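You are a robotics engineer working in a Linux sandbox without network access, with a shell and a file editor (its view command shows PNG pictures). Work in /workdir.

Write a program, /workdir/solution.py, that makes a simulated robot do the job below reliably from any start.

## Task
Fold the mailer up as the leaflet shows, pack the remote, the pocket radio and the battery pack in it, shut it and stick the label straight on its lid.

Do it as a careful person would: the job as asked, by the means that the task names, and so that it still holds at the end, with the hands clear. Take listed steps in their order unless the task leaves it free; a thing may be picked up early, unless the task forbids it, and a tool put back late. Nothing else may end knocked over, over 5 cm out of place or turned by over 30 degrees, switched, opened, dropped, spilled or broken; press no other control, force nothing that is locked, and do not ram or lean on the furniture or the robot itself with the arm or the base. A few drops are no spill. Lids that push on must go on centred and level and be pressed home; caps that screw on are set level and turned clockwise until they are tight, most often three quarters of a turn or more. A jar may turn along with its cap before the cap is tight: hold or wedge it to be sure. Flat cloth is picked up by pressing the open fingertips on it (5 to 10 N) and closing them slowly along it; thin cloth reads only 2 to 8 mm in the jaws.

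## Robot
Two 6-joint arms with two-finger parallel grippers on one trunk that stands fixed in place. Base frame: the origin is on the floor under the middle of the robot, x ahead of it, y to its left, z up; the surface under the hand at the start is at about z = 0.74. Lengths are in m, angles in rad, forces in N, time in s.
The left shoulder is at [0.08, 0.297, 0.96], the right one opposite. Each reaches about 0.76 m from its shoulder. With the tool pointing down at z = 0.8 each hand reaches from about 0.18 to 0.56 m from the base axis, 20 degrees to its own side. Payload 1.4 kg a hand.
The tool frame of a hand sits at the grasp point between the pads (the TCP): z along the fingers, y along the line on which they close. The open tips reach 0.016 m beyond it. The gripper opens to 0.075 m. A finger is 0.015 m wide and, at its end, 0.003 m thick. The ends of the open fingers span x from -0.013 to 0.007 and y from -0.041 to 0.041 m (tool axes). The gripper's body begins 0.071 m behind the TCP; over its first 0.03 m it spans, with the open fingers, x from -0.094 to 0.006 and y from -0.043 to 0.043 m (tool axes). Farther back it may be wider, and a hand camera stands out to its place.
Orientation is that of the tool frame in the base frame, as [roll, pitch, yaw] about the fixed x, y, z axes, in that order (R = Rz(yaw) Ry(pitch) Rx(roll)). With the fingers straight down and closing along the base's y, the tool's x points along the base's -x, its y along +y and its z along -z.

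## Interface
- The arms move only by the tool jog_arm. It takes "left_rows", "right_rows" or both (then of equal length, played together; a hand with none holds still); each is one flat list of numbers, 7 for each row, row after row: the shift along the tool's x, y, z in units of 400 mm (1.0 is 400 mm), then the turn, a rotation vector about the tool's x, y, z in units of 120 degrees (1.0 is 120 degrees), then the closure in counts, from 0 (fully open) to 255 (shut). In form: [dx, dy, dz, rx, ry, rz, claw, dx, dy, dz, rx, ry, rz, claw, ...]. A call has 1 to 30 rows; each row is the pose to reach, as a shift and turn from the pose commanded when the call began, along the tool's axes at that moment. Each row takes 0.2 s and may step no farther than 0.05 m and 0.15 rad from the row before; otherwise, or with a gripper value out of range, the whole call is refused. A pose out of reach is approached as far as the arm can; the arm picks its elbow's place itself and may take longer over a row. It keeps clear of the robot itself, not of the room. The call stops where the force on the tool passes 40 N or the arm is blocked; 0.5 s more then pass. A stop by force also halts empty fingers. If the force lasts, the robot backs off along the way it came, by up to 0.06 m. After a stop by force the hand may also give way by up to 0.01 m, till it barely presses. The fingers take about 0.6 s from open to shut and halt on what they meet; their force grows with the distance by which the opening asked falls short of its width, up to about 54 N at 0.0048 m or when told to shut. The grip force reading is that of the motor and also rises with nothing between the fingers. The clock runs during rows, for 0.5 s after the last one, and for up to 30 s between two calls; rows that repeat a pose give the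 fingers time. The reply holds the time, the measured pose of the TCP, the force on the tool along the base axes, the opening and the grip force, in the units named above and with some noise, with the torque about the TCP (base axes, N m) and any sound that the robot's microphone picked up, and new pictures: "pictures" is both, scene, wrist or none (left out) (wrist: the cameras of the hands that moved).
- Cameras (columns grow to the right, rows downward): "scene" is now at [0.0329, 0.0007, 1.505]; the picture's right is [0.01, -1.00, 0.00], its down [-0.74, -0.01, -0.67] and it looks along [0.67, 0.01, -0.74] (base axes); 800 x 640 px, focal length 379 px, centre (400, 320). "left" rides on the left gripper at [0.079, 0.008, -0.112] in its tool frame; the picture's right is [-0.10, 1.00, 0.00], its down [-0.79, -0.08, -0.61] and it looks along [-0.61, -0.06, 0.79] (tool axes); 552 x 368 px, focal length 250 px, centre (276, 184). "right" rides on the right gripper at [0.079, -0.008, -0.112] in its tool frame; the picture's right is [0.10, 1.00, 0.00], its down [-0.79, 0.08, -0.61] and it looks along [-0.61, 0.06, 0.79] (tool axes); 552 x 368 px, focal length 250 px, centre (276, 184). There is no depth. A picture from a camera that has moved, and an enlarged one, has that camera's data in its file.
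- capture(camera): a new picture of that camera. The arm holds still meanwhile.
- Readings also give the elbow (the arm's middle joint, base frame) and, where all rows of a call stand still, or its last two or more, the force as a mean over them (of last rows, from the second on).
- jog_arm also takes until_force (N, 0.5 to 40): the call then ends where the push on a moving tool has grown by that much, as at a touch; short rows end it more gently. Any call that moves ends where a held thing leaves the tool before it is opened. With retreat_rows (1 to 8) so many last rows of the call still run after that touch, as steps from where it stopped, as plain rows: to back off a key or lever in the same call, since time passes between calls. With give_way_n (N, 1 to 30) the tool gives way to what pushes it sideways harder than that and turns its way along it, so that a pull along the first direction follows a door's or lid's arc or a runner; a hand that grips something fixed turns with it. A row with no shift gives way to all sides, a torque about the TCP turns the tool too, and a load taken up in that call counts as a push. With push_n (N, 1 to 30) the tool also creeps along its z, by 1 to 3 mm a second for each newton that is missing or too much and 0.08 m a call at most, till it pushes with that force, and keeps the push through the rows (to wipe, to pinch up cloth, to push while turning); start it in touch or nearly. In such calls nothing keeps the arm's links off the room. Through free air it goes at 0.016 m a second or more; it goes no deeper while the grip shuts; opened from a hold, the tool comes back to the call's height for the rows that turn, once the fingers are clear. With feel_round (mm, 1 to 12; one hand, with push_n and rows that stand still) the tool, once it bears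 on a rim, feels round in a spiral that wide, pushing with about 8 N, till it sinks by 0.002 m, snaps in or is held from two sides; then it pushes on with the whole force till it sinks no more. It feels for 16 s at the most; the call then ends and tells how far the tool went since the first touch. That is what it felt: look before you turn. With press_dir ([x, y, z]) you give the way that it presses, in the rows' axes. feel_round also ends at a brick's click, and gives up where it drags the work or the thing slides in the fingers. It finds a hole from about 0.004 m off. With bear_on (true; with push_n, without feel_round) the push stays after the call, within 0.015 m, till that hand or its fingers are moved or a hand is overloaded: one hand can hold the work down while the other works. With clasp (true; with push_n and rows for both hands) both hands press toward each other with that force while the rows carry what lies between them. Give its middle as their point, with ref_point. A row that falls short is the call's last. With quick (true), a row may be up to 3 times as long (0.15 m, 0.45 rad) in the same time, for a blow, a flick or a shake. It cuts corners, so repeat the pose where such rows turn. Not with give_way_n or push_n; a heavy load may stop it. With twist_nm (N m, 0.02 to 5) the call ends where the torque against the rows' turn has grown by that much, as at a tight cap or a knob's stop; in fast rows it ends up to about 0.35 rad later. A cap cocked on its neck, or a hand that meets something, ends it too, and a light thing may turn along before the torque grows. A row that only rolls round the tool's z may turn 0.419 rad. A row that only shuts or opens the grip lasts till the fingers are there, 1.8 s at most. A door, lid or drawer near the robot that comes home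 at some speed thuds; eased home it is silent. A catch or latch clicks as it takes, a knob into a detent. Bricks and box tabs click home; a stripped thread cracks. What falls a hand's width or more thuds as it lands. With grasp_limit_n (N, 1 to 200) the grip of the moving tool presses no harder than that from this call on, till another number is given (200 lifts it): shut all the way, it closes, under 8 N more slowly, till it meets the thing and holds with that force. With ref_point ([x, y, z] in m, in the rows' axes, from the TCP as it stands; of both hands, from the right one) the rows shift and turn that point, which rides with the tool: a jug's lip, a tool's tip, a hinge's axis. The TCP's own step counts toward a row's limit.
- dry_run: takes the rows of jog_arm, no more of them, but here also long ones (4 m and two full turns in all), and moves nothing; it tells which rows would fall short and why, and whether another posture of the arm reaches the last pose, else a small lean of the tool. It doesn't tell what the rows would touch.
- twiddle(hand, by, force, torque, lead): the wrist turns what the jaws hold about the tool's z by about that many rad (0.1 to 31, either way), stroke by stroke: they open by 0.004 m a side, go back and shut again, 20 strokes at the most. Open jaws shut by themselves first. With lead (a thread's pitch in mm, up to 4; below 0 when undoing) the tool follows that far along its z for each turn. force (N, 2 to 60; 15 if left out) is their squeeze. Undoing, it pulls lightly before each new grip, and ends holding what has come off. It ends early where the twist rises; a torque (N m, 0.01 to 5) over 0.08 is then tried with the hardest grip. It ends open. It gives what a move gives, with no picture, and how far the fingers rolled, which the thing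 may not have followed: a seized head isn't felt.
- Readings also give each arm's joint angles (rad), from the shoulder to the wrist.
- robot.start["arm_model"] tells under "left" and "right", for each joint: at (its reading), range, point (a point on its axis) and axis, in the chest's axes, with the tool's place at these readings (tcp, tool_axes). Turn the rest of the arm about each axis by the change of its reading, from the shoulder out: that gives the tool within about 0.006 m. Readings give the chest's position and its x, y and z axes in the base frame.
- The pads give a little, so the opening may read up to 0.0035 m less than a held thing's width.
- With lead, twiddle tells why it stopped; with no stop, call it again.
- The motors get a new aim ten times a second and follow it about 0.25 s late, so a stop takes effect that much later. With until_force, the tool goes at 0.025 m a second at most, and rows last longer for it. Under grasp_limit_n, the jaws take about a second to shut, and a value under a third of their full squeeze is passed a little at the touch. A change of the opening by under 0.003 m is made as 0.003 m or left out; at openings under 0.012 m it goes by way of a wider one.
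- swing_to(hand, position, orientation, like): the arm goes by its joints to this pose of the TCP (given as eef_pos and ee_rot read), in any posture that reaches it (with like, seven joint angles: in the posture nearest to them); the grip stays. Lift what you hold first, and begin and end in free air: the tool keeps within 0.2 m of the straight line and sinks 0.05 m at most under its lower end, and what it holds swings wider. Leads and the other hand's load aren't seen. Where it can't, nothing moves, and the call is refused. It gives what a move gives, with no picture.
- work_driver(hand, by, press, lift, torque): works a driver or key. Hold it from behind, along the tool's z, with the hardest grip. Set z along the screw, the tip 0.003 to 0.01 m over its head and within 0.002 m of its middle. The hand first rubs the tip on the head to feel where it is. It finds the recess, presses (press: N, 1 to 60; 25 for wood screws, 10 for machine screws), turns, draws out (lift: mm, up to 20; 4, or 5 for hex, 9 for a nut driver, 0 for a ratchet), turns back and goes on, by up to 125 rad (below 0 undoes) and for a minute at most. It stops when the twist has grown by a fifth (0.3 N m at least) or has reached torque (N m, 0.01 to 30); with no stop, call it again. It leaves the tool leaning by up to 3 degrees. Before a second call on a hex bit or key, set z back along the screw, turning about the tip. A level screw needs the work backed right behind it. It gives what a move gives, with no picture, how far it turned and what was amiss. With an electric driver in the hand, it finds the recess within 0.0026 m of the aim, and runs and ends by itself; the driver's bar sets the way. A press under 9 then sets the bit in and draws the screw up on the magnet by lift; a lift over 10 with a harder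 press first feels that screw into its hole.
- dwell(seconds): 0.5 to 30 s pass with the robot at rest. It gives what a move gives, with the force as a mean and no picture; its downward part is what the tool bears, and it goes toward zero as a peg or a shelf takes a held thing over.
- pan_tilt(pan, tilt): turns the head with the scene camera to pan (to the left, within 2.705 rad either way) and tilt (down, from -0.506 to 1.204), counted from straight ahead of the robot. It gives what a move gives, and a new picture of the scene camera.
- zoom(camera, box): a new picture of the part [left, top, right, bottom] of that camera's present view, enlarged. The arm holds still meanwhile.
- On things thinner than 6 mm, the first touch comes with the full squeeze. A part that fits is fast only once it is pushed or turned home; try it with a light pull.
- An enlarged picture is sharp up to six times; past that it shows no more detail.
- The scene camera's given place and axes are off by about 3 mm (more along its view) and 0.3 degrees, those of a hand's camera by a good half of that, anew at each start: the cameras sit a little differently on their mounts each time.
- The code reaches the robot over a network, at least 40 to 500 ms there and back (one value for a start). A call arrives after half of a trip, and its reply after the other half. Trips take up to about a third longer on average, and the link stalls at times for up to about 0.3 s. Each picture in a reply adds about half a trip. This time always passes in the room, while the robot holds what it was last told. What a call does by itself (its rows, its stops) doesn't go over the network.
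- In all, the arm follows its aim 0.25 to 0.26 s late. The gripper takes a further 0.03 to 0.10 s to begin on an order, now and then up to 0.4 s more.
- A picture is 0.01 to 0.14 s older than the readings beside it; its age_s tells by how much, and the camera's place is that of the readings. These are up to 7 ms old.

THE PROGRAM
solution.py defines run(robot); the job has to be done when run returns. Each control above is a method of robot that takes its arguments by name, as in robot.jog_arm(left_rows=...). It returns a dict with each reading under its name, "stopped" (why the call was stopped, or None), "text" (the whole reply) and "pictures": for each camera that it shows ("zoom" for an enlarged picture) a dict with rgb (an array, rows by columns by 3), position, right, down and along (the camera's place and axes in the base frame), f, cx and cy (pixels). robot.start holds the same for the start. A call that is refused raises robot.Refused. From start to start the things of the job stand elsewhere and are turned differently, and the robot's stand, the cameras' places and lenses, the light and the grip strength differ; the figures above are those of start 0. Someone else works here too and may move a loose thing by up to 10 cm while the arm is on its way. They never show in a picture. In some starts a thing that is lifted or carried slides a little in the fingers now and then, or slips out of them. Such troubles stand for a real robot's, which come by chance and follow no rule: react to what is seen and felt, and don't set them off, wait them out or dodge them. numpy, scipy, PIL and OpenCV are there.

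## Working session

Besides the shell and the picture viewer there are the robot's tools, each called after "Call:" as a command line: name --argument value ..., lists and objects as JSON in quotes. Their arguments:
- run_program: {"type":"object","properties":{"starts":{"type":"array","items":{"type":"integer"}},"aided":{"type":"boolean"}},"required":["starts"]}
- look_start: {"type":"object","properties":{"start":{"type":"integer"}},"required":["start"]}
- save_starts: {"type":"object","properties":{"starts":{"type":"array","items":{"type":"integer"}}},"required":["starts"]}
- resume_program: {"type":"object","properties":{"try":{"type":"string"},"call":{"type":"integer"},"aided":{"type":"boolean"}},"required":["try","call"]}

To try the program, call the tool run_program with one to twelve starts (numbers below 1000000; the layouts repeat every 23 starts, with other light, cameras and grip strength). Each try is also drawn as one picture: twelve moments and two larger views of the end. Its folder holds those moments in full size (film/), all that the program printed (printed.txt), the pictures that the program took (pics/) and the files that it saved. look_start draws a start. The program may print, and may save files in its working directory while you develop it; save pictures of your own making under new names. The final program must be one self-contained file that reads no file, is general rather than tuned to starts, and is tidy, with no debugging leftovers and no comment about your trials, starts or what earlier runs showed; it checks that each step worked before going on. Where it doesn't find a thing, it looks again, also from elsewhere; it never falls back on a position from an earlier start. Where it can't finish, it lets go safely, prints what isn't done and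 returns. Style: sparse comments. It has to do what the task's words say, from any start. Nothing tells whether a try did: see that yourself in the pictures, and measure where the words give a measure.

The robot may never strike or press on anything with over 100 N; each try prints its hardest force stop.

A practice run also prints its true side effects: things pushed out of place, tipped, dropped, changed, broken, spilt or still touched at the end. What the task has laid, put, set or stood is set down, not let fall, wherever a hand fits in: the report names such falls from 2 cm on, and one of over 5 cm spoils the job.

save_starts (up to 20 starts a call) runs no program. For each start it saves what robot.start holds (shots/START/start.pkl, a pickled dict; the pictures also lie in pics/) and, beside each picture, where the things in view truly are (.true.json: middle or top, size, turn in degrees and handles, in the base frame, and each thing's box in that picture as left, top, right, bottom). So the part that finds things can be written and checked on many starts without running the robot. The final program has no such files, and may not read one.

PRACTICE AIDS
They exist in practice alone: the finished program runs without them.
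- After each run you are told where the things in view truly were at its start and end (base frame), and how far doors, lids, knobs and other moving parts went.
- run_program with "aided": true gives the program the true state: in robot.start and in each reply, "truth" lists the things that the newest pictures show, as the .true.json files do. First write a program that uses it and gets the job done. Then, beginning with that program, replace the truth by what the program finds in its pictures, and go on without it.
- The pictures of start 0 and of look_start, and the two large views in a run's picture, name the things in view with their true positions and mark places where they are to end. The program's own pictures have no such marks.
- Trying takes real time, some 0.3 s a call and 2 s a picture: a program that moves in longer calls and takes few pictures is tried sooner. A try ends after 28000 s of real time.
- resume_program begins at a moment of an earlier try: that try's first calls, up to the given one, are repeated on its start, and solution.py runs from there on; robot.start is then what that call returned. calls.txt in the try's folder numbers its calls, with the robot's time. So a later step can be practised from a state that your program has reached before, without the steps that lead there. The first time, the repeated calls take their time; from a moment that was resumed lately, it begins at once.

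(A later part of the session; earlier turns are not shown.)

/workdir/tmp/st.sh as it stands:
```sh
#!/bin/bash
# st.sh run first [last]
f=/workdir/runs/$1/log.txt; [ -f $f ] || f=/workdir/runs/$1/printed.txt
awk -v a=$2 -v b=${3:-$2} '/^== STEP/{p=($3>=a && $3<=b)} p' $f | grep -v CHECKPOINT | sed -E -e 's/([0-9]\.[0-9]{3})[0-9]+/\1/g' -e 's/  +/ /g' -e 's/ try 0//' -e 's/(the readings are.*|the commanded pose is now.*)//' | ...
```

```bash
cd /workdir && grep -n "def crease_front" -A48 runs/052_start0/solution.py; for d in runs/052_* runs/051_*; do echo -n "$d: "; awk '/^== STEP/{p=($3==2)} p' $d/log.txt | grep -E "lifted|LOOK" | sed -E 's/.*lifted ([0-9.]+) 0.0([0-9]{2}).*/\1:\2/; s/.*LOOK.*front:([0-9-]+\/[0-9a-z]+).*/[\1]/; s/.*LOOK.*/L/' | tr '\n' ' '; echo; done
```

```text
1497:def crease_front(job):
1498-    """One finger presses the base while the other draws the front wall's edge up."""
1499-    bot, arm = job.bot, job.right
1500-
1501-    def pinch(x, y, z, tilt):
1502-        return by_corner(job, job.tool((0, 0, 0), 90, tilt, -90), arm.gap, (x, y, z), 22)
1503-
1504-    def near_pad():
1505-        return apply(inv(job.B) @ arm.now, [0.0065, -np.sign(arm.now[:3, 1] @ job.way(0, 1, 0)) * arm.gap / 2, TIP]) * 1000
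1506-
1507-    def follow_pad():
1508-        job.B = shifted(job.B, job.way(0, near_pad()[1] - edge, 0) / 1000)
1509-
1510-    def turned(angle):
1511-        return hinge(job.at(0, -64, 1.5), job.way(-1, 0, 0), rad(angle)) @ pinch(x, edge, 0, 3)
1512-
1513-    def lifted(angle):
1514-        return arm.pressing(turned(angle), job.way(0, 1, -20), job.at(x, -60, 3))
1515-    edge = front_edge(job.angles.get('front', 0))[0]
1516-    go(job, job.left, rest_pose(job.left))
1517-    go(job, arm, pinch(30, -137, 35, 8), OPEN)
1518-    bot.move({arm: pinch(30, -137, 6, 8)})
1519-    bot.settle({arm: pinch(30, -137, 6, 8)}, 0.002, 1)
1520-    bot.move({arm: arm.pressing(pinch(30, -137, 0, 8), -1.5 * UP, job.at(30, -137, 0))}, speed=0.04, rest=1)
1521-    say(job, arm, f'down {near_pad()}')
1522-    for ahead in (3, 8, 13, 18):
1523-        bot.move({arm: arm.pressing(pinch(38 + ahead, edge + ahead, 0, 8), job.way(1.5, 1.5, -1.5), job.at(41, edge, 0))}, speed=0.04)
1524-        say(job, arm, f'touch {near_pad()}')
1525-        if near_pad()[1] > edge + 1.5:
1526-            break
1527-    follow_pad()
1528-    x = near_pad()[0]
1529-    bot.move({arm: [arm.pressing(pinch(x, edge, 0, 3), job.way(0, 0.5, -4)), lifted(0)]}, speed=0.08)
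1530-    say(job, arm, f'pressed {near_pad()}')
1531-    bot.move({arm: (lifted(0), claw_for(0.065))}, grasp_limit_n=28, rest=2)
1532-    say(job, arm, f'squeezed {arm.gap} {near_pad()}')
1533-    follow_pad()
1534-    last = next(a for a in range(48, 0, -2) if arm.slack(arm.joints_for(turned(a), arm.q, -0.3)[0]) > 0.12)
1535-    for part in (((7, 0.062), (14, 0.059), (21, 0.057)), ((28, 0.057), (35, 0.057)), (((35 + last) / 2, 0.057), (last, 0.057))):
1536-        bot.move({arm: [(lifted(a), claw_for(g)) for a, g in part]}, speed=0.07, heed_slips=True)
1537-        say(job, arm, f'lifted {arm.gap} {bot.reply["right_gripper_force"]} {near_pad()}')
1538-        if bot.reply['stopped'] or arm.gap < 0.058:
1539-            break
1540-    bot.wait(4)
1541-    say(job, arm, f'waited {arm.gap}')
1542-    bot.move({arm: (shifted(arm.now, 0.002 * UP), claw_for(0.057))})
1543-    bot.grip({arm: OPEN}, grasp_limit_n=200)
1544-    bot.move({arm: [shifted(arm.aim, job.way(0, -0.012, 0.015)), pinch(x, -150, 70, 0)]})
1545-    job.look(front=26)
runs/052_start0: 79 lifted 0.0614 20.3 [  45.663  -123.4604   19.3552] r [40 -93 12] aim [71 -104 -32] F [-1 -6 20] (403 30 -86) front=19 80 lifted 0.0603 14.7 [  44.7541 -116.9105   33.3202] r [40 -90 20] aim [64 -82 -35] F [-0 -5 18] (403 30 -86) front=32 81 lifted 0.0603 14.4 [  44.7256 -114.7612   36.3273] r [39 -88 21] aim [63 -78 -37] F [-0 -9 20] (403 30 -86) front=36 [15/16] 
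runs/052_start1: 72 lifted 0.0561 0.1 [  42.2229 -119.2079   17.2587] r [37 -92 11] aim [82 -108 -48] F [4 -5 20] (404 127 -91)  [1/0] 86 lifted 0.0601 15.2 [  45.886  -121.9588   18.2155] r [40 -92 12] aim [84 -110 -48] F [3 -5 19] (420 125 -89) front=19 87 lifted 0.0601 14.4 [  45.5799 -114.5329   32.2218] r [40 -87 19] aim [75 -90 -50] F [4 -6 18] (420 125 -89) front=32 88 lifted 0.0599 14.1 [  45.4487 -114.0021   32.8159] r [40 -87 19] aim [74 -88 -50] F [0 -3 18] (420 125 -89)  [13/14] 103 lifted 0.0588 13.9 [  46.9934 -120.2398   19.1514] r [41 -91 13] aim [84 -108 -50] F [-2 -1 19] (429 123 -88) front=35 104 lifted 0.0587 13.2 [  46.5948 -113.4552   31.7494] r [41 -87 19] aim [75 -89 -51] F [2 -5 18] (429 123 -88) front=48 105 lifted 0.0587 12.7 [  46.3675 -113.7008   31.5694] r [41 -87 19] aim [76 -91 -50] F [-2 1 19] (429 123 -88)  [23/24] 
runs/052_start10: 74 lifted 0.0603 15.4 [  43.5934 -122.0499   20.1361] r [38 -92 13] aim [66 -105 -25] F [0 -3 19] (401 1 -90) front=19 75 lifted 0.0601 14.5 [  43.441  -115.3786   33.4441] r [38 -88 20] aim [59 -84 -27] F [1 -6 19] (401 1 -90) front=32 76 lifted 0.0601 14.1 [  43.2277 -107.2495   43.7652] r [38 -83 25] aim [55 -69 -34] F [-0 -6 17] (401 1 -90) front=44 [20/21] 
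runs/052_start11: 61 lifted 0.058 0.1 [  50.137  -120.0179   19.0275] r [45 -92 12] aim [69 -107 -32] F [2 -7 19] (446 1 -85)  62 lifted 0.0578 0.0 [  50.2729 -113.4572   32.6312] r [45 -87 20] aim [63 -87 -35] F [1 -5 19] (446 1 -85)  [1/0] 76 lifted 0.06 18.1 [  49.5163 -121.9986   20.8429] r [44 -93 14] aim [67 -108 -34] F [-2 -1 19] (458 1 -84) front=20 77 lifted 0.0597 17.0 [  49.5239 -114.9748   34.4579] r [44 -88 21] aim [61 -86 -38] F [0 -6 19] (458 1 -84) front=33 78 lifted 0.0597 16.8 [  49.5    -115.4944   34.0042] r [44 -88 21] aim [61 -88 -37] F [-2 1 19] (458 1 -84)  [13/14] 93 lifted 0.0592 10.7 [  52.3815 -120.1397   20.7267] r [47 -91 14] aim [69 -106 -37] F [1 -7 19] (470 -1 -82) front=34 94 lifted 0.0592 10.3 [  51.5782 -112.9864   33.7822] r [46 -86 21] aim [61 -77 -45] F [-1 -2 18] (470 -1 -82) front=47 95 lifted 0.059 10.6 [  50.9119 -116.2834   29.9216] r [45 -89 19] aim [65 -94 -38] F [-2 4 16] (470 -1 -82) front=43 [20/21] 
runs/052_start2: 88 lifted 0.0604 20.6 [  44.4806 -124.3302   20.1276] r [39 -95 13] aim [69 -101 -29] F [0 -6 20] (410 1 -91) front=20 89 lifted 0.06 18.2 [  43.6082 -117.9477   33.1424] r [38 -91 20] aim [62 -79 -32] F [0 -7 18] (410 1 -91) front=33 90 lifted 0.06 16.8 [  43.4559 -112.3638   40.3043] r [38 -87 23] aim [60 -69 -37] F [-1 -5 17] (410 1 -91) front=41 [18/19] 
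runs/052_start3: 73 lifted 0.0601 16.7 [  45.9841 -121.6863   20.3669] r [41 -92 13] aim [69 -109 -23] F [1 -3 18] (404 -5 -90) front=20 74 lifted 0.0598 16.8 [  46.1972 -114.6432   32.8845] r [41 -88 19] aim [62 -88 -25] F [1 -4 17] (404 -5 -90) front=33 75 lifted 0.0598 16.0 [  46.1381 -104.8258   44.8357] r [41 -82 25] aim [57 -70 -34] F [2 -6 17] (404 -5 -90) front=46 [22/23] 
runs/052_start4: 60 lifted 0.0602 15.2 [  47.6611 -123.0307   18.9944] r [42 -94 12] aim [76 -109 -32] F [-0 -4 18] (394 66 -88) front=20 61 lifted 0.0602 14.8 [  47.4404 -116.5008   32.0941] r [42 -89 19] aim [68 -89 -34] F [1 -5 19] (394 66 -88) front=32 62 lifted 0.0598 14.6 [  47.2749 -107.8705   42.5159] r [42 -84 24] aim [64 -73 -40] F [2 -5 20] (394 66 -88) front=44 [21/21] 
runs/052_start5: 69 lifted 0.0602 17.5 [  48.637  -121.0446   20.3053] r [44 -92 13] aim [70 -111 -20] F [-1 -2 18] (394 -10 -87) front=20 70 lifted 0.0602 17.3 [  48.0511 -114.5791   33.6339] r [43 -87 20] aim [63 -90 -21] F [-1 -4 18] (394 -10 -87) front=32 71 lifted 0.0597 14.8 [  48.8149 -104.0011   44.4954] r [44 -81 25] aim [58 -71 -30] F [0 -4 18] (394 -10 -87) front=46 [21/22] 
runs/052_start6: 79 lifted 0.0609 20.5 [  50.1209 -123.5193   20.7917] r [45 -94 14] aim [68 -100 -35] F [2 -8 19] (442 0 -87) front=20 80 lifted 0.06 17.3 [  51.433  -118.3414   33.1466] r [46 -92 19] aim [62 -77 -39] F [-0 -6 18] (442 0 -87) front=34 81 lifted 0.06 16.9 [  49.5403 -115.7115   33.3064] r [44 -89 20] aim [62 -79 -38] F [-2 -0 18] (442 0 -87)  [13/14] 95 lifted 0.0597 23.4 [  51.0717 -121.0959   20.5629] r [45 -92 14] aim [68 -97 -37] F [2 -7 20] (453 -3 -85) front=34 96 lifted 0.0589 17.3 [  55.9783 -125.293    28.6795] r [50 -100 14] aim [60 -71 -44] F [-0 -8 16] (453 -3 -85) front=48 97 lifted 0.0586 17.3 [  47.491  -111.4578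   30.8048] r [41 -84 21] aim [64 -86 -39] F [1 -5 18] (453 -3 -85) front=42 [19/20] 
runs/052_start7: 88 lifted 0.0581 0.0 [  53.9873 -119.4991   16.7413] r [49 -91 10] aim [77 -114 -20] F [1 -2 17] (406 2 -89)  89 lifted 0.058 0.0 [  55.0441 -112.4509   29.3377] r [49 -86 16] aim [69 -94 -20] F [1 -2 16] (406 2 -89)  90 lifted 0.0577 0.1 [  55.3566 -103.474    39.8225] r [50 -81 22] aim [64 -75 -28] F [0 -3 15] (406 2 -89)  [1/0] 104 lifted 0.0581 0.0 [  47.7048 -117.9825   15.8409] r [42 -89 9] aim [70 -115 -21] F [2 -2 16] (413 1 -88)  105 lifted 0.058 0.3 [  48.81   -110.9383   28.2264] r [43 -85 16] aim [63 -94 -21] F [1 -2 15] (413 1 -88)  106 lifted 0.0575 0.0 [  48.5079 -101.8065   38.087 ] r [42 -79 20] aim [58 -75 -29] F [2 -5 17] (413 1 -88)  [1/0] 121 lifted 0.0575 0.1 [  55.1855 -119.5718   16.9071] r [50 -91 10] aim [76 -115 -22] F [2 -4 17] (426 0 -87)  [1/0] 134 lifted 0.0567 0.1 [  47.9196 -116.7786   15.1309] r [42 -89 9] aim [69 -116 -23] F [0 -1 17] (433 -1 -86)  [1/0] 149 lifted 0.0594 14.9 [  51.8678 -121.0588   17.4401] r [47 -92 11] aim [72 -116 -25] F [0 -2 17] (446 -2 -84) front=19 150 lifted 0.0559 0.0 [  52.8858 -112.2158   28.2857] r [47 -87 16] aim [66 -94 -27] F [0 -3 15] (446 -2 -84) front=3 [6/6] 
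runs/052_start8: 78 lifted 0.0604 21.3 [  49.3195 -123.353    20.1159] r [44 -94 13] aim [74 -107 -27] F [0 -5 19] (400 2 -90) front=20 79 lifted 0.0602 20.3 [  48.6357 -116.7254   34.1966] r [43 -90 20] aim [67 -86 -29] F [1 -6 20] (400 2 -90) front=34 80 lifted 0.06 19.4 [  48.5024 -110.3546   42.1082] r [43 -86 24] aim [63 -73 -35] F [-3 -0 18] (400 2 -90) front=43 [18/20] 
runs/052_start9: 92 lifted 0.0596 17.0 [  46.8371 -121.5435   19.8984] r [42 -92 13] aim [68 -107 -30] F [-1 -4 19] (437 -10 -91) front=19 93 lifted 0.0561 0.0 [  47.385  -113.5466   30.8221] r [42 -88 18] aim [61 -86 -33] F [2 -5 18] (436 -10 -91) front=3 [5/5] 106 lifted 0.0605 17.4 [  48.0405 -122.3655   20.1122] r [42 -93 13] aim [70 -107 -31] F [-1 -4 20] (443 -12 -90) front=27 107 lifted 0.0605 18.0 [  47.7505 -115.5813   34.0432] r [42 -88 20] aim [64 -85 -34] F [1 -6 18] (443 -12 -90) front=41 108 lifted 0.0605 16.5 [  47.5267 -113.7275   36.6977] r [42 -87 22] aim [63 -80 -36] F [-1 -2 19] (443 -12 -90) front=44 [21/21] 
runs/051_start0: 
runs/051_start11: 
runs/051_start2: 
runs/051_start5: 
runs/051_start6: 
runs/051_start8: awk: fatal: cannot open file `runs/051_start0/log.txt' for reading: No such file or directory
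awk: fatal: cannot open file `runs/051_start11/log.txt' for reading: No such file or directory
awk: fatal: cannot open file `runs/051_start2/log.txt' for reading: No such file or directory
awk: fatal: cannot open file `runs/051_start5/log.txt' for reading: No such file or directory
awk: fatal: cannot open file `runs/051_start6/log.txt' for reading: No such file or directory
awk: fatal: cannot open file `runs/051_start8/log.txt' for reading: No such file or directory
```

```bash
cd /workdir && for s in 24 39; do W=140 tmp/st.sh 061_start$s 5 5 | grep -vE "slide [0-9]|pressed" | head -24; done; for s in 25 28 30 32 35 38 42; do W=140 tmp/st.sh 061_start$s 5 5 | grep -E "choose the lid|over|LOOK.*back" | sed 's/np.float64//g'; done
```

```text
== STEP 5 raise the back wall
143 clamped 0.002 l [-19 -62 10] aim [-20 -64 10] F [-0 0 1] (420 130 -99 t1) front=89
145 LOOK20 share 0.87 at [423 130 -99] moved [3 -1 -0] err [4 -1 -0] | 
147 carried l [-20 -66 6] aim [-43 -98 -15] F [1 1 18] (388 130 -90) 
148 LOOK21 share 0.87 at [393 129 -90] moved [3 -1 -0] err [5 -1 -0] | 
153 LOOK22 share 0.90 at [393 129 -90] moved [0 -0 -0] err [5 -1 -0] | front=79
 choose the lid l [16.0, 50.0, -90.0] room -4 slack 0.41 wingL:-4@2/fin8 lid:-3@12/body12 flap:-2@4/fin6
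 choose a place to hold the mailer r [205.0, 10.0, 180.0, 20.0, 0.0] room -8 slack 1.08 wingR:-8@7/body1 feeder:-2@0/body12
156 hold r [208 6 2] aim [234 -28 -34] F [-1 -0 17] (388 130 -90) 
157 over (np.float64(202.216), np.float64(138.308)) l [-56 -84 139] aim [-57 -83 140] F [-2 4 0] (388 130 -90) 
173 LOOK23 share 0.89 unclear at [393 129 -90] moved [0 0 0] err [5 -1 -0] front:78/nan back:34/nan lid:-1/-1 bearL:-2/nan wingL:8/25 bearR:
176 LOOK24 try 1 share 0.89 unclear at [393 129 -90] moved [0 0 0] err [5 -1 -0] front:78/79 back:32/nan lid:2/nan bearL:-2/-0 bearR:-9/nan 
raise the back wall: 53 degrees short
 choose the lid l [8.0, 58.0, -90.0] room -6 slack 0.22 wingL:-6@2/fin9
 choose a place to hold the mailer r [205.0, 10.0, 180.0, 20.0, 0.0] room -8 slack 1.08 wingR:-8@7/body1 feeder:-2@0/body12
179 hold r [205 7 2] aim [234 -28 -34] F [-2 2 17] (388 130 -90) 
180 over (np.float64(202.394), np.float64(137.727)) l [-56 -83 141] aim [-57 -82 140] F [-0 -4 -1] (388 130 -90) 
196 LOOK25 share 0.90 unclear at [393 129 -90] moved [0 0 0] err [5 -1 -0] front:77/nan back:31/nan lid:2/-1 bearL:-1/nan wingL:8/31 bearR:-
199 LOOK26 try 1 share 0.90 unclear at [393 130 -90] moved [0 0 0] err [5 -0 -0] front:77/79 back:31/nan lid:2/nan bearL:-1/-0 bearR:-9/nan 
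raise the back wall: 54 degrees short
 choose the lid l [8.0, 58.0, -90.0] room 0 slack 0.22 wingL:0@2/fin12
 choose a place to hold the mailer r [205.0, 10.0, 180.0, 20.0, 0.0] room -8 slack 1.07 wingR:-8@7/body1 feeder:-2@0/body12
202 hold r [207 8 2] aim [234 -28 -34] F [-0 -0 18] (388 130 -90) 
203 over (np.float64(200.359), np.float64(137.840)) l [-57 -82 139] aim [-57 -82 140] F [-2 4 0] (388 131 -90) 
== STEP 5 raise the back wall
 choose the lid l [16.0, 50.0, -90.0] room -3 slack 0.20 wingL:-3@2/fin8 lid:-1@12/body12 flap:-1@4/fin9
 choose a place to hold the mailer r [205.0, 10.0, 180.0, 35.0, 0.0] room 14 slack 1.00
147 hold r [207 7 3] aim [245 -32 -37] F [-1 1 19] (390 109 -93) 
148 over (np.float64(200.052), np.float64(137.780)) l [-57 -81 139] aim [-57 -82 139] F [-3 7 -0] (390 109 -93) wingR=-5
164 LOOK24 share 0.87 unclear at [400 113 -93] moved [0 0 0] err [10 4 0] front:78/nan back:38/nan lid:-2/-1 bearL:-2/nan wingL:5/29 bearR:-
167 LOOK25 try 1 share 0.88 unclear at [400 113 -93] moved [1 0 0] err [10 4 0] front:78/79 back:38/nan lid:-2/nan bearL:-2/-0 bearR:-7/nan 
raise the back wall: 47 degrees short
 choose the lid l [8.0, 58.0, -30.0] room -6 slack 0.03 wingL:-6@0/fin9 flap:-2@4/fin8
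 choose a place to hold the mailer r [205.0, 10.0, 180.0, 35.0, 0.0] room 13 slack 1.00
170 hold r [208 8 3] aim [245 -32 -38] F [1 -0 19] (390 109 -93) 
171 over (np.float64(201.257), np.float64(137.892)) l [-56 -83 139] aim [-57 -83 139] F [-0 4 1] (390 109 -93) 
187 LOOK26 share 0.87 unclear at [400 113 -93] moved [0 0 0] err [9 3 0] front:78/nan back:39/nan lid:-2/-0 bearL:-2/nan wingL:-2/36 bearR:-
190 LOOK27 try 1 share 0.88 unclear at [400 113 -93] moved [0 0 -0] err [9 3 0] front:78/79 back:39/nan lid:-1/nan bearL:-2/-0 bearR:-7/nan 
raise the back wall: 46 degrees short
 choose the lid l [16.0, 58.0, -120.0] room -4 slack 0.26 wingL:-4@0/fin9 flap:-2@4/fin6
 choose a place to hold the mailer r [205.0, 10.0, 180.0, 35.0, 0.0] room 13 slack 1.00
193 hold r [208 7 3] aim [245 -32 -38] F [2 -4 19] (391 110 -93) 
194 over (np.float64(199.124), np.float64(137.799)) l [-57 -81 138] aim [-57 -81 138] F [-1 4 -0] (391 110 -93) 
210 LOOK28 share 0.87 unclear at [400 114 -93] moved [0 1 0] err [9 4 0] front:78/nan back:43/nan lid:-4/-0 bearL:-3/nan wingL:-4/36 bearR:-
213 LOOK29 try 1 share 0.87 unclear at [400 114 -93] moved [0 1 0] err [9 4 0] front:77/78 back:43/nan lid:-4/nan bearL:-3/-0 bearR:-6/nan |
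raise the back wall: 42 degrees short
 choose the lid l [16.0, 58.0, -120.0] room -3 slack 0.26 flap:-3@5/fin6 wingL:-2@2/fin4
 choose a place to hold the mailer r [205.0, 10.0, 180.0, 35.0, 0.0] room 13 slack 1.00
 choose the lid l [0.0, 58.0, -90.0] room -3 slack 0.21 wingL:-3@2/fin9
177 over ((199.145), (137.397)) l [-56 -80 139] aim [-57 -82 138] F [-1 4 1] (406 2 -90) lid=7
195 LOOK25 share 0.95 at [407 -1 -90] moved [-2 -0 1] err [3 -3 0] front:77/nan back:85/nan lid:-0/1 bearL:-6/-6 bearR:-6/-6 | bearR=-6 bear
 choose the lid l [8.0, 58.0, -60.0] room -3 slack 0.39 wingL:-3@2/fin9 flap:0@4/fin6
152 over ((200.442), (136.859)) l [-55 -79 141] aim [-57 -83 138] F [1 8 1] (413 -5 -83) lid=6 wingR=-6
168 LOOK25 share 0.94 at [406 -6 -83] moved [-12 0 3] err [-7 -1 -0] front:78/nan back:81/nan lid:0/1 bearL:-1/nan bearR:-1/-0 | bearR=0
 choose the lid l [-8.0, 58.0, -30.0] room 1 slack 0.05 wingL:1@1/fin9
172 over ((201.046), (137.237)) l [-57 -81 141] aim [-58 -82 139] F [1 3 0] (413 -5 -83) lid=5
188 LOOK26 share 0.94 at [404 -6 -83] moved [-3 0 1] err [-6 -1 0] front:78/nan back:83/nan lid:0/1 bearL:-2/-1 bearR:-2/-1 | bearR=-1 bearL
 choose the lid l [0.0, 58.0, -90.0] room -5 slack 0.05 wingL:-5@1/fin9
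207 over ((199.843), (137.421)) l [-56 -80 140] aim [-57 -81 138] F [1 4 1] (398 0 -90) 
223 LOOK30 share 0.95 at [391 -1 -90] moved [-1 0 0] err [-6 -1 0] front:78/nan back:89/nan lid:-0/1 bearL:-14/-14 bearR:-14/-14 | bearR=-14
 choose the lid l [8.0, 58.0, -90.0] room -4 slack 0.28 wingL:-4@2/fin9
210 over ((197.616), (137.357)) l [-57 -79 138] aim [-57 -82 138] F [1 7 0] (429 -2 -90) lid=7
226 LOOK27 share 0.96 at [430 -1 -89] moved [-0 0 0] err [2 1 -0] front:78/nan back:89/nan lid:-0/1 bearL:-14/-14 bearR:-14/-14 | bearR=-14 
 choose the lid l [0.0, 58.0, -90.0] room -3 slack 0.17 wingL:-3@2/fin8 flap:-2@4/fin6
203 over ((198.840), (137.116)) l [-56 -79 140] aim [-58 -81 138] F [0 5 0] (390 6 -89) lid=7
220 LOOK30 share 0.95 at [394 1 -89] moved [-1 0 0] err [5 -5 -0] front:78/nan back:89/nan lid:0/1 bearL:-16/-16 bearR:-16/-16 | bearR=-16 b
 choose the lid l [0.0, 58.0, -120.0] room -4 slack 0.17 wingL:-4@1/fin9
135 over ((195.807), (136.466)) l [-67 -75 139] aim [-57 -81 138] F [-5 9 1] (432 0 -89 t11) innerR=3 topR=6 bearR=-4 li
151 LOOK17 share 0.93 at [428 0 -89] moved [-2 0 0] err [-3 -3 -0] front:78/nan back:85/nan lid:2/2 bearL:-7/-7 bearR:-8/-7 | bearR=-7 bearL
 choose the lid l [0.0, 58.0, -120.0] room 9 slack 0.21
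155 over ((199.121), (137.269)) l [-56 -80 140] aim [-57 -82 138] F [-1 9 -1] (431 3 -89) 
171 LOOK18 share 0.94 at [427 1 -89] moved [-1 0 0] err [-2 -2 -1] front:78/nan back:87/nan lid:2/2 bearL:-11/-11 bearR:-12/-11 | bearR=-11 
 choose the lid l [16.0, 58.0, -60.0] room -6 slack 0.61 wingL:-6@2/fin9 flap:-1@4/fin6
193 over ((197.900), (135.753)) l [-55 -75 142] aim [-57 -84 138] F [1 5 1] (433 23 -89) lid=7 wingR=-11
210 LOOK30 share 0.96 at [427 21 -91] moved [-2 1 -1] err [-4 -3 0] front:78/nan back:87/nan lid:1/1 bearL:-12/nan bearR:-12/-12 | bearR=-12
 choose the lid l [0.0, 58.0, -90.0] room -4 slack 0.42 wingL:-4@2/fin9
188 over ((199.218), (137.155)) l [-56 -79 140] aim [-58 -82 139] F [1 4 -0] (392 4 -90) lid=7
204 LOOK24 share 0.95 at [391 1 -89] moved [-2 1 0] err [1 -3 -0] front:78/nan back:87/nan lid:1/1 bearL:-12/-11 bearR:-12/-11 | bearR=-11 b
```

```bash
cd /workdir && grep -hE "^[0-9]+ roll \[(83 0 72|81 0 67|81 0 58|10[0-9] 0|11[0-9] 0)" runs/061_*/log.txt runs/058_*/log.txt runs/052_*/log.txt | sed -E 's/\(.*\)//' | awk '{print}' | cut -d' ' -f3- | grep -E "^\[83" | cut -c1-90 | sort -k4,4 | head -70
```

```text
[83 0 72] l [-104 -16 60] aim [-111 -27 47] F [-0 2 3]  topL=90 outerL=88 innerL=15
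[83 0 72] l [-104 -20 57] aim [-112 -30 46] F [-0 -0 5]  topL=72 innerL=44
[83 0 72] l [-105 -18 59] aim [-111 -29 47] F [-1 0 5]  topL=89 outerL=90 innerL=17
[83 0 72] l [-105 -18 60] aim [-111 -28 47] F [-1 -1 5]  topL=79 outerL=86 innerL=28
[83 0 72] l [-105 -20 60] aim [-110 -30 45] F [-2 -1 8]  topL=83 outerL=90 innerL=20 bearL
[83 0 72] l [-113 -19 59] aim [-112 -32 46] F [-12 -4 18]  topL=99
[83 0 72] l [-113 -21 59] aim [-111 -31 45] F [-7 -2 7]  topL=99 fearL=90 outerL=90
[83 0 72] l [-113 -31 59] aim [-112 -40 48] F [-7 1 10]  topL=95 fearL=90 outerL=90
[83 0 72] l [-114 -8 60] aim [-113 -32 46] F [-14 -5 20]  topL=85 fearL=98 bearL=98
[83 0 72] l [-98 -21 52] aim [-112 -32 47] F [-1 1 2]  topL=99 fearL=90 innerL=18
[83 0 72] r [101 -14 57] aim [115 -28 43] F [3 -2 4]  topR=58 innerR=60 bearR=91
[83 0 72] r [105 -16 61] aim [116 -30 41] F [2 -2 6]  topR=76 outerR=90 innerR=30
[83 0 72] r [106 -25 63] aim [115 -38 45] F [4 -5 6]  topR=52 outerR=90 innerR=48
[83 0 72] r [108 -28 61] aim [117 -39 44] F [5 -2 6]  topR=74 outerR=90 innerR=28
[83 0 72] r [110 -27 63] aim [115 -38 43] F [5 -1 8]  topR=63 outerR=90 innerR=33
[83 0 72] r [113 -27 61] aim [115 -37 46] F [7 -6 11]  topR=78 outerR=90
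[83 0 72] r [114 -26 63] aim [116 -36 45] F [9 -2 9]  topR=74 outerR=90
```

```bash
cd /workdir && grep -hE "^[0-9]+ roll \[(81 0 67)" runs/061_*/log.txt runs/058_*/log.txt | sed -E 's/\(.*\)//' | cut -d' ' -f3- | cut -c1-80 | sort -k4,4 | head -70; grep -h -A4 -E "roll \[83 0 72\] r \[11[34]" runs/061_*/log.txt | cut -c1-110
```

```text
[81 0 67] l [-100 -17 55] aim [-111 -34 39] F [-1 -1 5]  topL=99 innerL=24
[81 0 67] l [-100 -22 53] aim [-111 -40 36] F [-1 -3 8]  topL=86 outerL=86 inner
[81 0 67] l [-101 -19 54] aim [-111 -37 39] F [-1 -2 5]  topL=99 innerL=22
[81 0 67] l [-101 -22 53] aim [-113 -39 38] F [-1 0 5]  topL=83 innerL=48
[81 0 67] l [-103 -19 55] aim [-111 -36 39] F [-2 -1 6]  topL=92 innerL=35
[81 0 67] l [-109 -20 60] aim [-113 -41 38] F [-14 -7 26]  
[81 0 67] l [-111 -10 61] aim [-114 -41 38] F [-14 -9 25]  topL=89 fearL=106 bea
[81 0 67] l [-111 -31 60] aim [-113 -47 41] F [-8 -0 12]  topL=99
[81 0 67] l [-93 -23 47] aim [-112 -41 38] F [-1 3 5]  innerL=26
[81 0 67] l [-99 -22 52] aim [-111 -39 36] F [-0 0 5]  topL=99 innerL=27
[81 0 67] r [100 -15 51] aim [117 -35 34] F [1 0 4]  topR=74
[81 0 67] r [100 -25 55] aim [117 -44 37] F [1 -3 6]  topR=70 innerR=55
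[81 0 67] r [101 -17 52] aim [118 -38 32] F [2 -3 5]  topR=98
[81 0 67] r [101 -28 53] aim [116 -44 34] F [2 -2 4]  topR=92 innerR=36
[81 0 67] r [101 -30 52] aim [119 -46 36] F [0 -1 4]  topR=98 innerR=33
[81 0 67] r [110 -28 60] aim [117 -43 38] F [7 -0 16]  topR=99
[81 0 67] r [111 -26 62] aim [117 -42 36] F [9 -4 13]  topR=99
[81 0 67] r [96 -21 58] aim [117 -43 38] F [2 -1 4]  topR=89 innerR=19 outerR=84
[81 0 67] r [97 -31 58] aim [119 -55 34] F [1 1 7]  topR=82 innerR=32 outerR=83
320 roll [83 0 72] r [113 -27 61] aim [115 -37 46] F [7 -6 11] (393 39 -92) topR=78 outerR=90
321 roll [81 0 67] r [110 -28 60] aim [117 -43 38] F [7 -0 16] (393 39 -92) topR=99
322 roll [81 0 62] r [110 -28 60] aim [119 -45 32] F [8 -3 17] (393 39 -92) 
323 roll [81 0 58] r [110 -29 62] aim [119 -48 28] F [8 -4 19] (393 39 -92) 
324 roll [70 0 43] r [112 -30 66] aim [106 -46 19] F [9 -4 26] (393 39 -92) innerR=16
--
311 roll [83 0 72] r [114 -26 63] aim [116 -36 45] F [9 -2 9] (386 63 -91) topR=74 outerR=90
312 roll [81 0 67] r [111 -26 62] aim [117 -42 36] F [9 -4 13] (386 63 -91) topR=99
313 roll [81 0 62] r [111 -26 62] aim [119 -45 30] F [9 -3 17] (386 63 -91) 
314 roll [81 0 58] r [111 -27 63] aim [120 -47 26] F [7 -3 19] (386 63 -90) 
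315 roll [70 0 43] r [113 -29 67] aim [106 -45 17] F [10 -4 26] (386 63 -90) 
```

```bash
cd /workdir && for f in $(grep -lE "roll \[83 0 72\] r \[11[34]" runs/061_*/log.txt); do echo $f; grep -h -B4 -A14 -E "roll \[83 0 72\] r \[11[34]" $f | sed -E -e 's/([0-9]\.[0-9]{3})[0-9]+/\1/g' | cut -c1-120 | grep -v "!"; done
```

```text
runs/061_start28/log.txt
== STEP 14 lock the right side
  choose the side r [-25.0, 20.0] room -0 slack 0.66 arm:-0@4/arm7
318 roll [151 0 70] r [164 -22 56] aim [164 -21 56] F [1 2 -3] (393 39 -92) outerR=52
319 roll [105 0 80] r [125 -25 64] aim [125 -28 63] F [1 0 0] (393 39 -92) outerR=86
320 roll [83 0 72] r [113 -27 61] aim [115 -37 46] F [7 -6 11] (393 39 -92) topR=78 outerR=90
321 roll [81 0 67] r [110 -28 60] aim [117 -43 38] F [7 -0 16] (393 39 -92) topR=99
322 roll [81 0 62] r [110 -28 60] aim [119 -45 32] F [8 -3 17] (393 39 -92) 
323 roll [81 0 58] r [110 -29 62] aim [119 -48 28] F [8 -4 19] (393 39 -92) 
324 roll [70 0 43] r [112 -30 66] aim [106 -46 19] F [9 -4 26] (393 39 -92) innerR=16
326 gap 0.033 0.031 0.1 r [109 -30 62] aim [94 -33 10] F [7 -5 33] (393 39 -92) 
327 gap 0.026 0.025 0.0 r [106 -30 62] aim [98 -33 11] F [6 -6 31] (393 39 -92) 
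FORCED RETRY
330 LOOK47 try 0 share 0.89  at [386 38 -92] moved [0 -0 -0] err [-7 -1 -0] outerR:51/52 topR:46/59 innerR:49/12 | inner
lock the right side: 34 degrees short
  choose the side r [-25.0, 20.0] room -3 slack 0.70 arm:-3@4/fin15
332 roll [92 0 96] r [108 -16 76] aim [106 -16 78] F [1 1 -2] (393 39 -92) outerR=66
333 roll [81 0 94] r [93 -17 79] aim [91 -18 81] F [1 2 -1] (393 39 -92) outerR=83
334 roll [72 0 82] r [86 -17 72] aim [79 -21 75] F [3 -0 -0] (393 39 -92) outerR=90
runs/061_start32/log.txt
== STEP 14 lock the right side
  choose the side r [-25.0, 20.0] room 4 slack 0.74
309 roll [150 0 71] r [163 -21 57] aim [164 -21 57] F [1 0 -1] (386 63 -91) outerR=54
310 roll [106 0 80] r [125 -24 66] aim [125 -27 63] F [2 1 -3] (386 63 -91) outerR=86
311 roll [83 0 72] r [114 -26 63] aim [116 -36 45] F [9 -2 9] (386 63 -91) topR=74 outerR=90
312 roll [81 0 67] r [111 -26 62] aim [117 -42 36] F [9 -4 13] (386 63 -91) topR=99
313 roll [81 0 62] r [111 -26 62] aim [119 -45 30] F [9 -3 17] (386 63 -91) 
314 roll [81 0 58] r [111 -27 63] aim [120 -47 26] F [7 -3 19] (386 63 -90) 
315 roll [70 0 43] r [113 -29 67] aim [106 -45 17] F [10 -4 26] (386 63 -90) 
316 gap 0.033 0.034 0.1 r [111 -29 64] aim [95 -33 10] F [7 -5 29] (386 63 -90) innerR=24
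FORCED RETRY
319 LOOK46 try 0 share 0.88  at [391 58 -91] moved [0 -0 0] err [5 -5 -1] outerR:52/52 topR:44/59 innerR:48/21 | innerR=
lock the right side: 36 degrees short
  choose the side r [-35.0, 28.0] room 0 slack 0.67 arm:0@4/fin15 front:1@5/fin12
321 roll [92 0 97] r [107 -24 77] aim [105 -23 80] F [0 0 -3] (386 63 -90) outerR=68
322 roll [81 0 94] r [94 -24 81] aim [90 -26 83] F [0 2 -6] (386 63 -90) outerR=82
323 roll [72 0 82] r [85 -27 73] aim [79 -29 76] F [3 0 -4] (386 63 -90) outerR=90
324 roll [77 0 68] r [87 -25 67] aim [78 -32 69] F [3 1 -1] (386 63 -90) topR=68
325 roll [81 0 67] r [97 -31 58] aim [119 -55 34] F [1 1 7] (386 63 -90) topR=82 innerR=32 outerR=83
```

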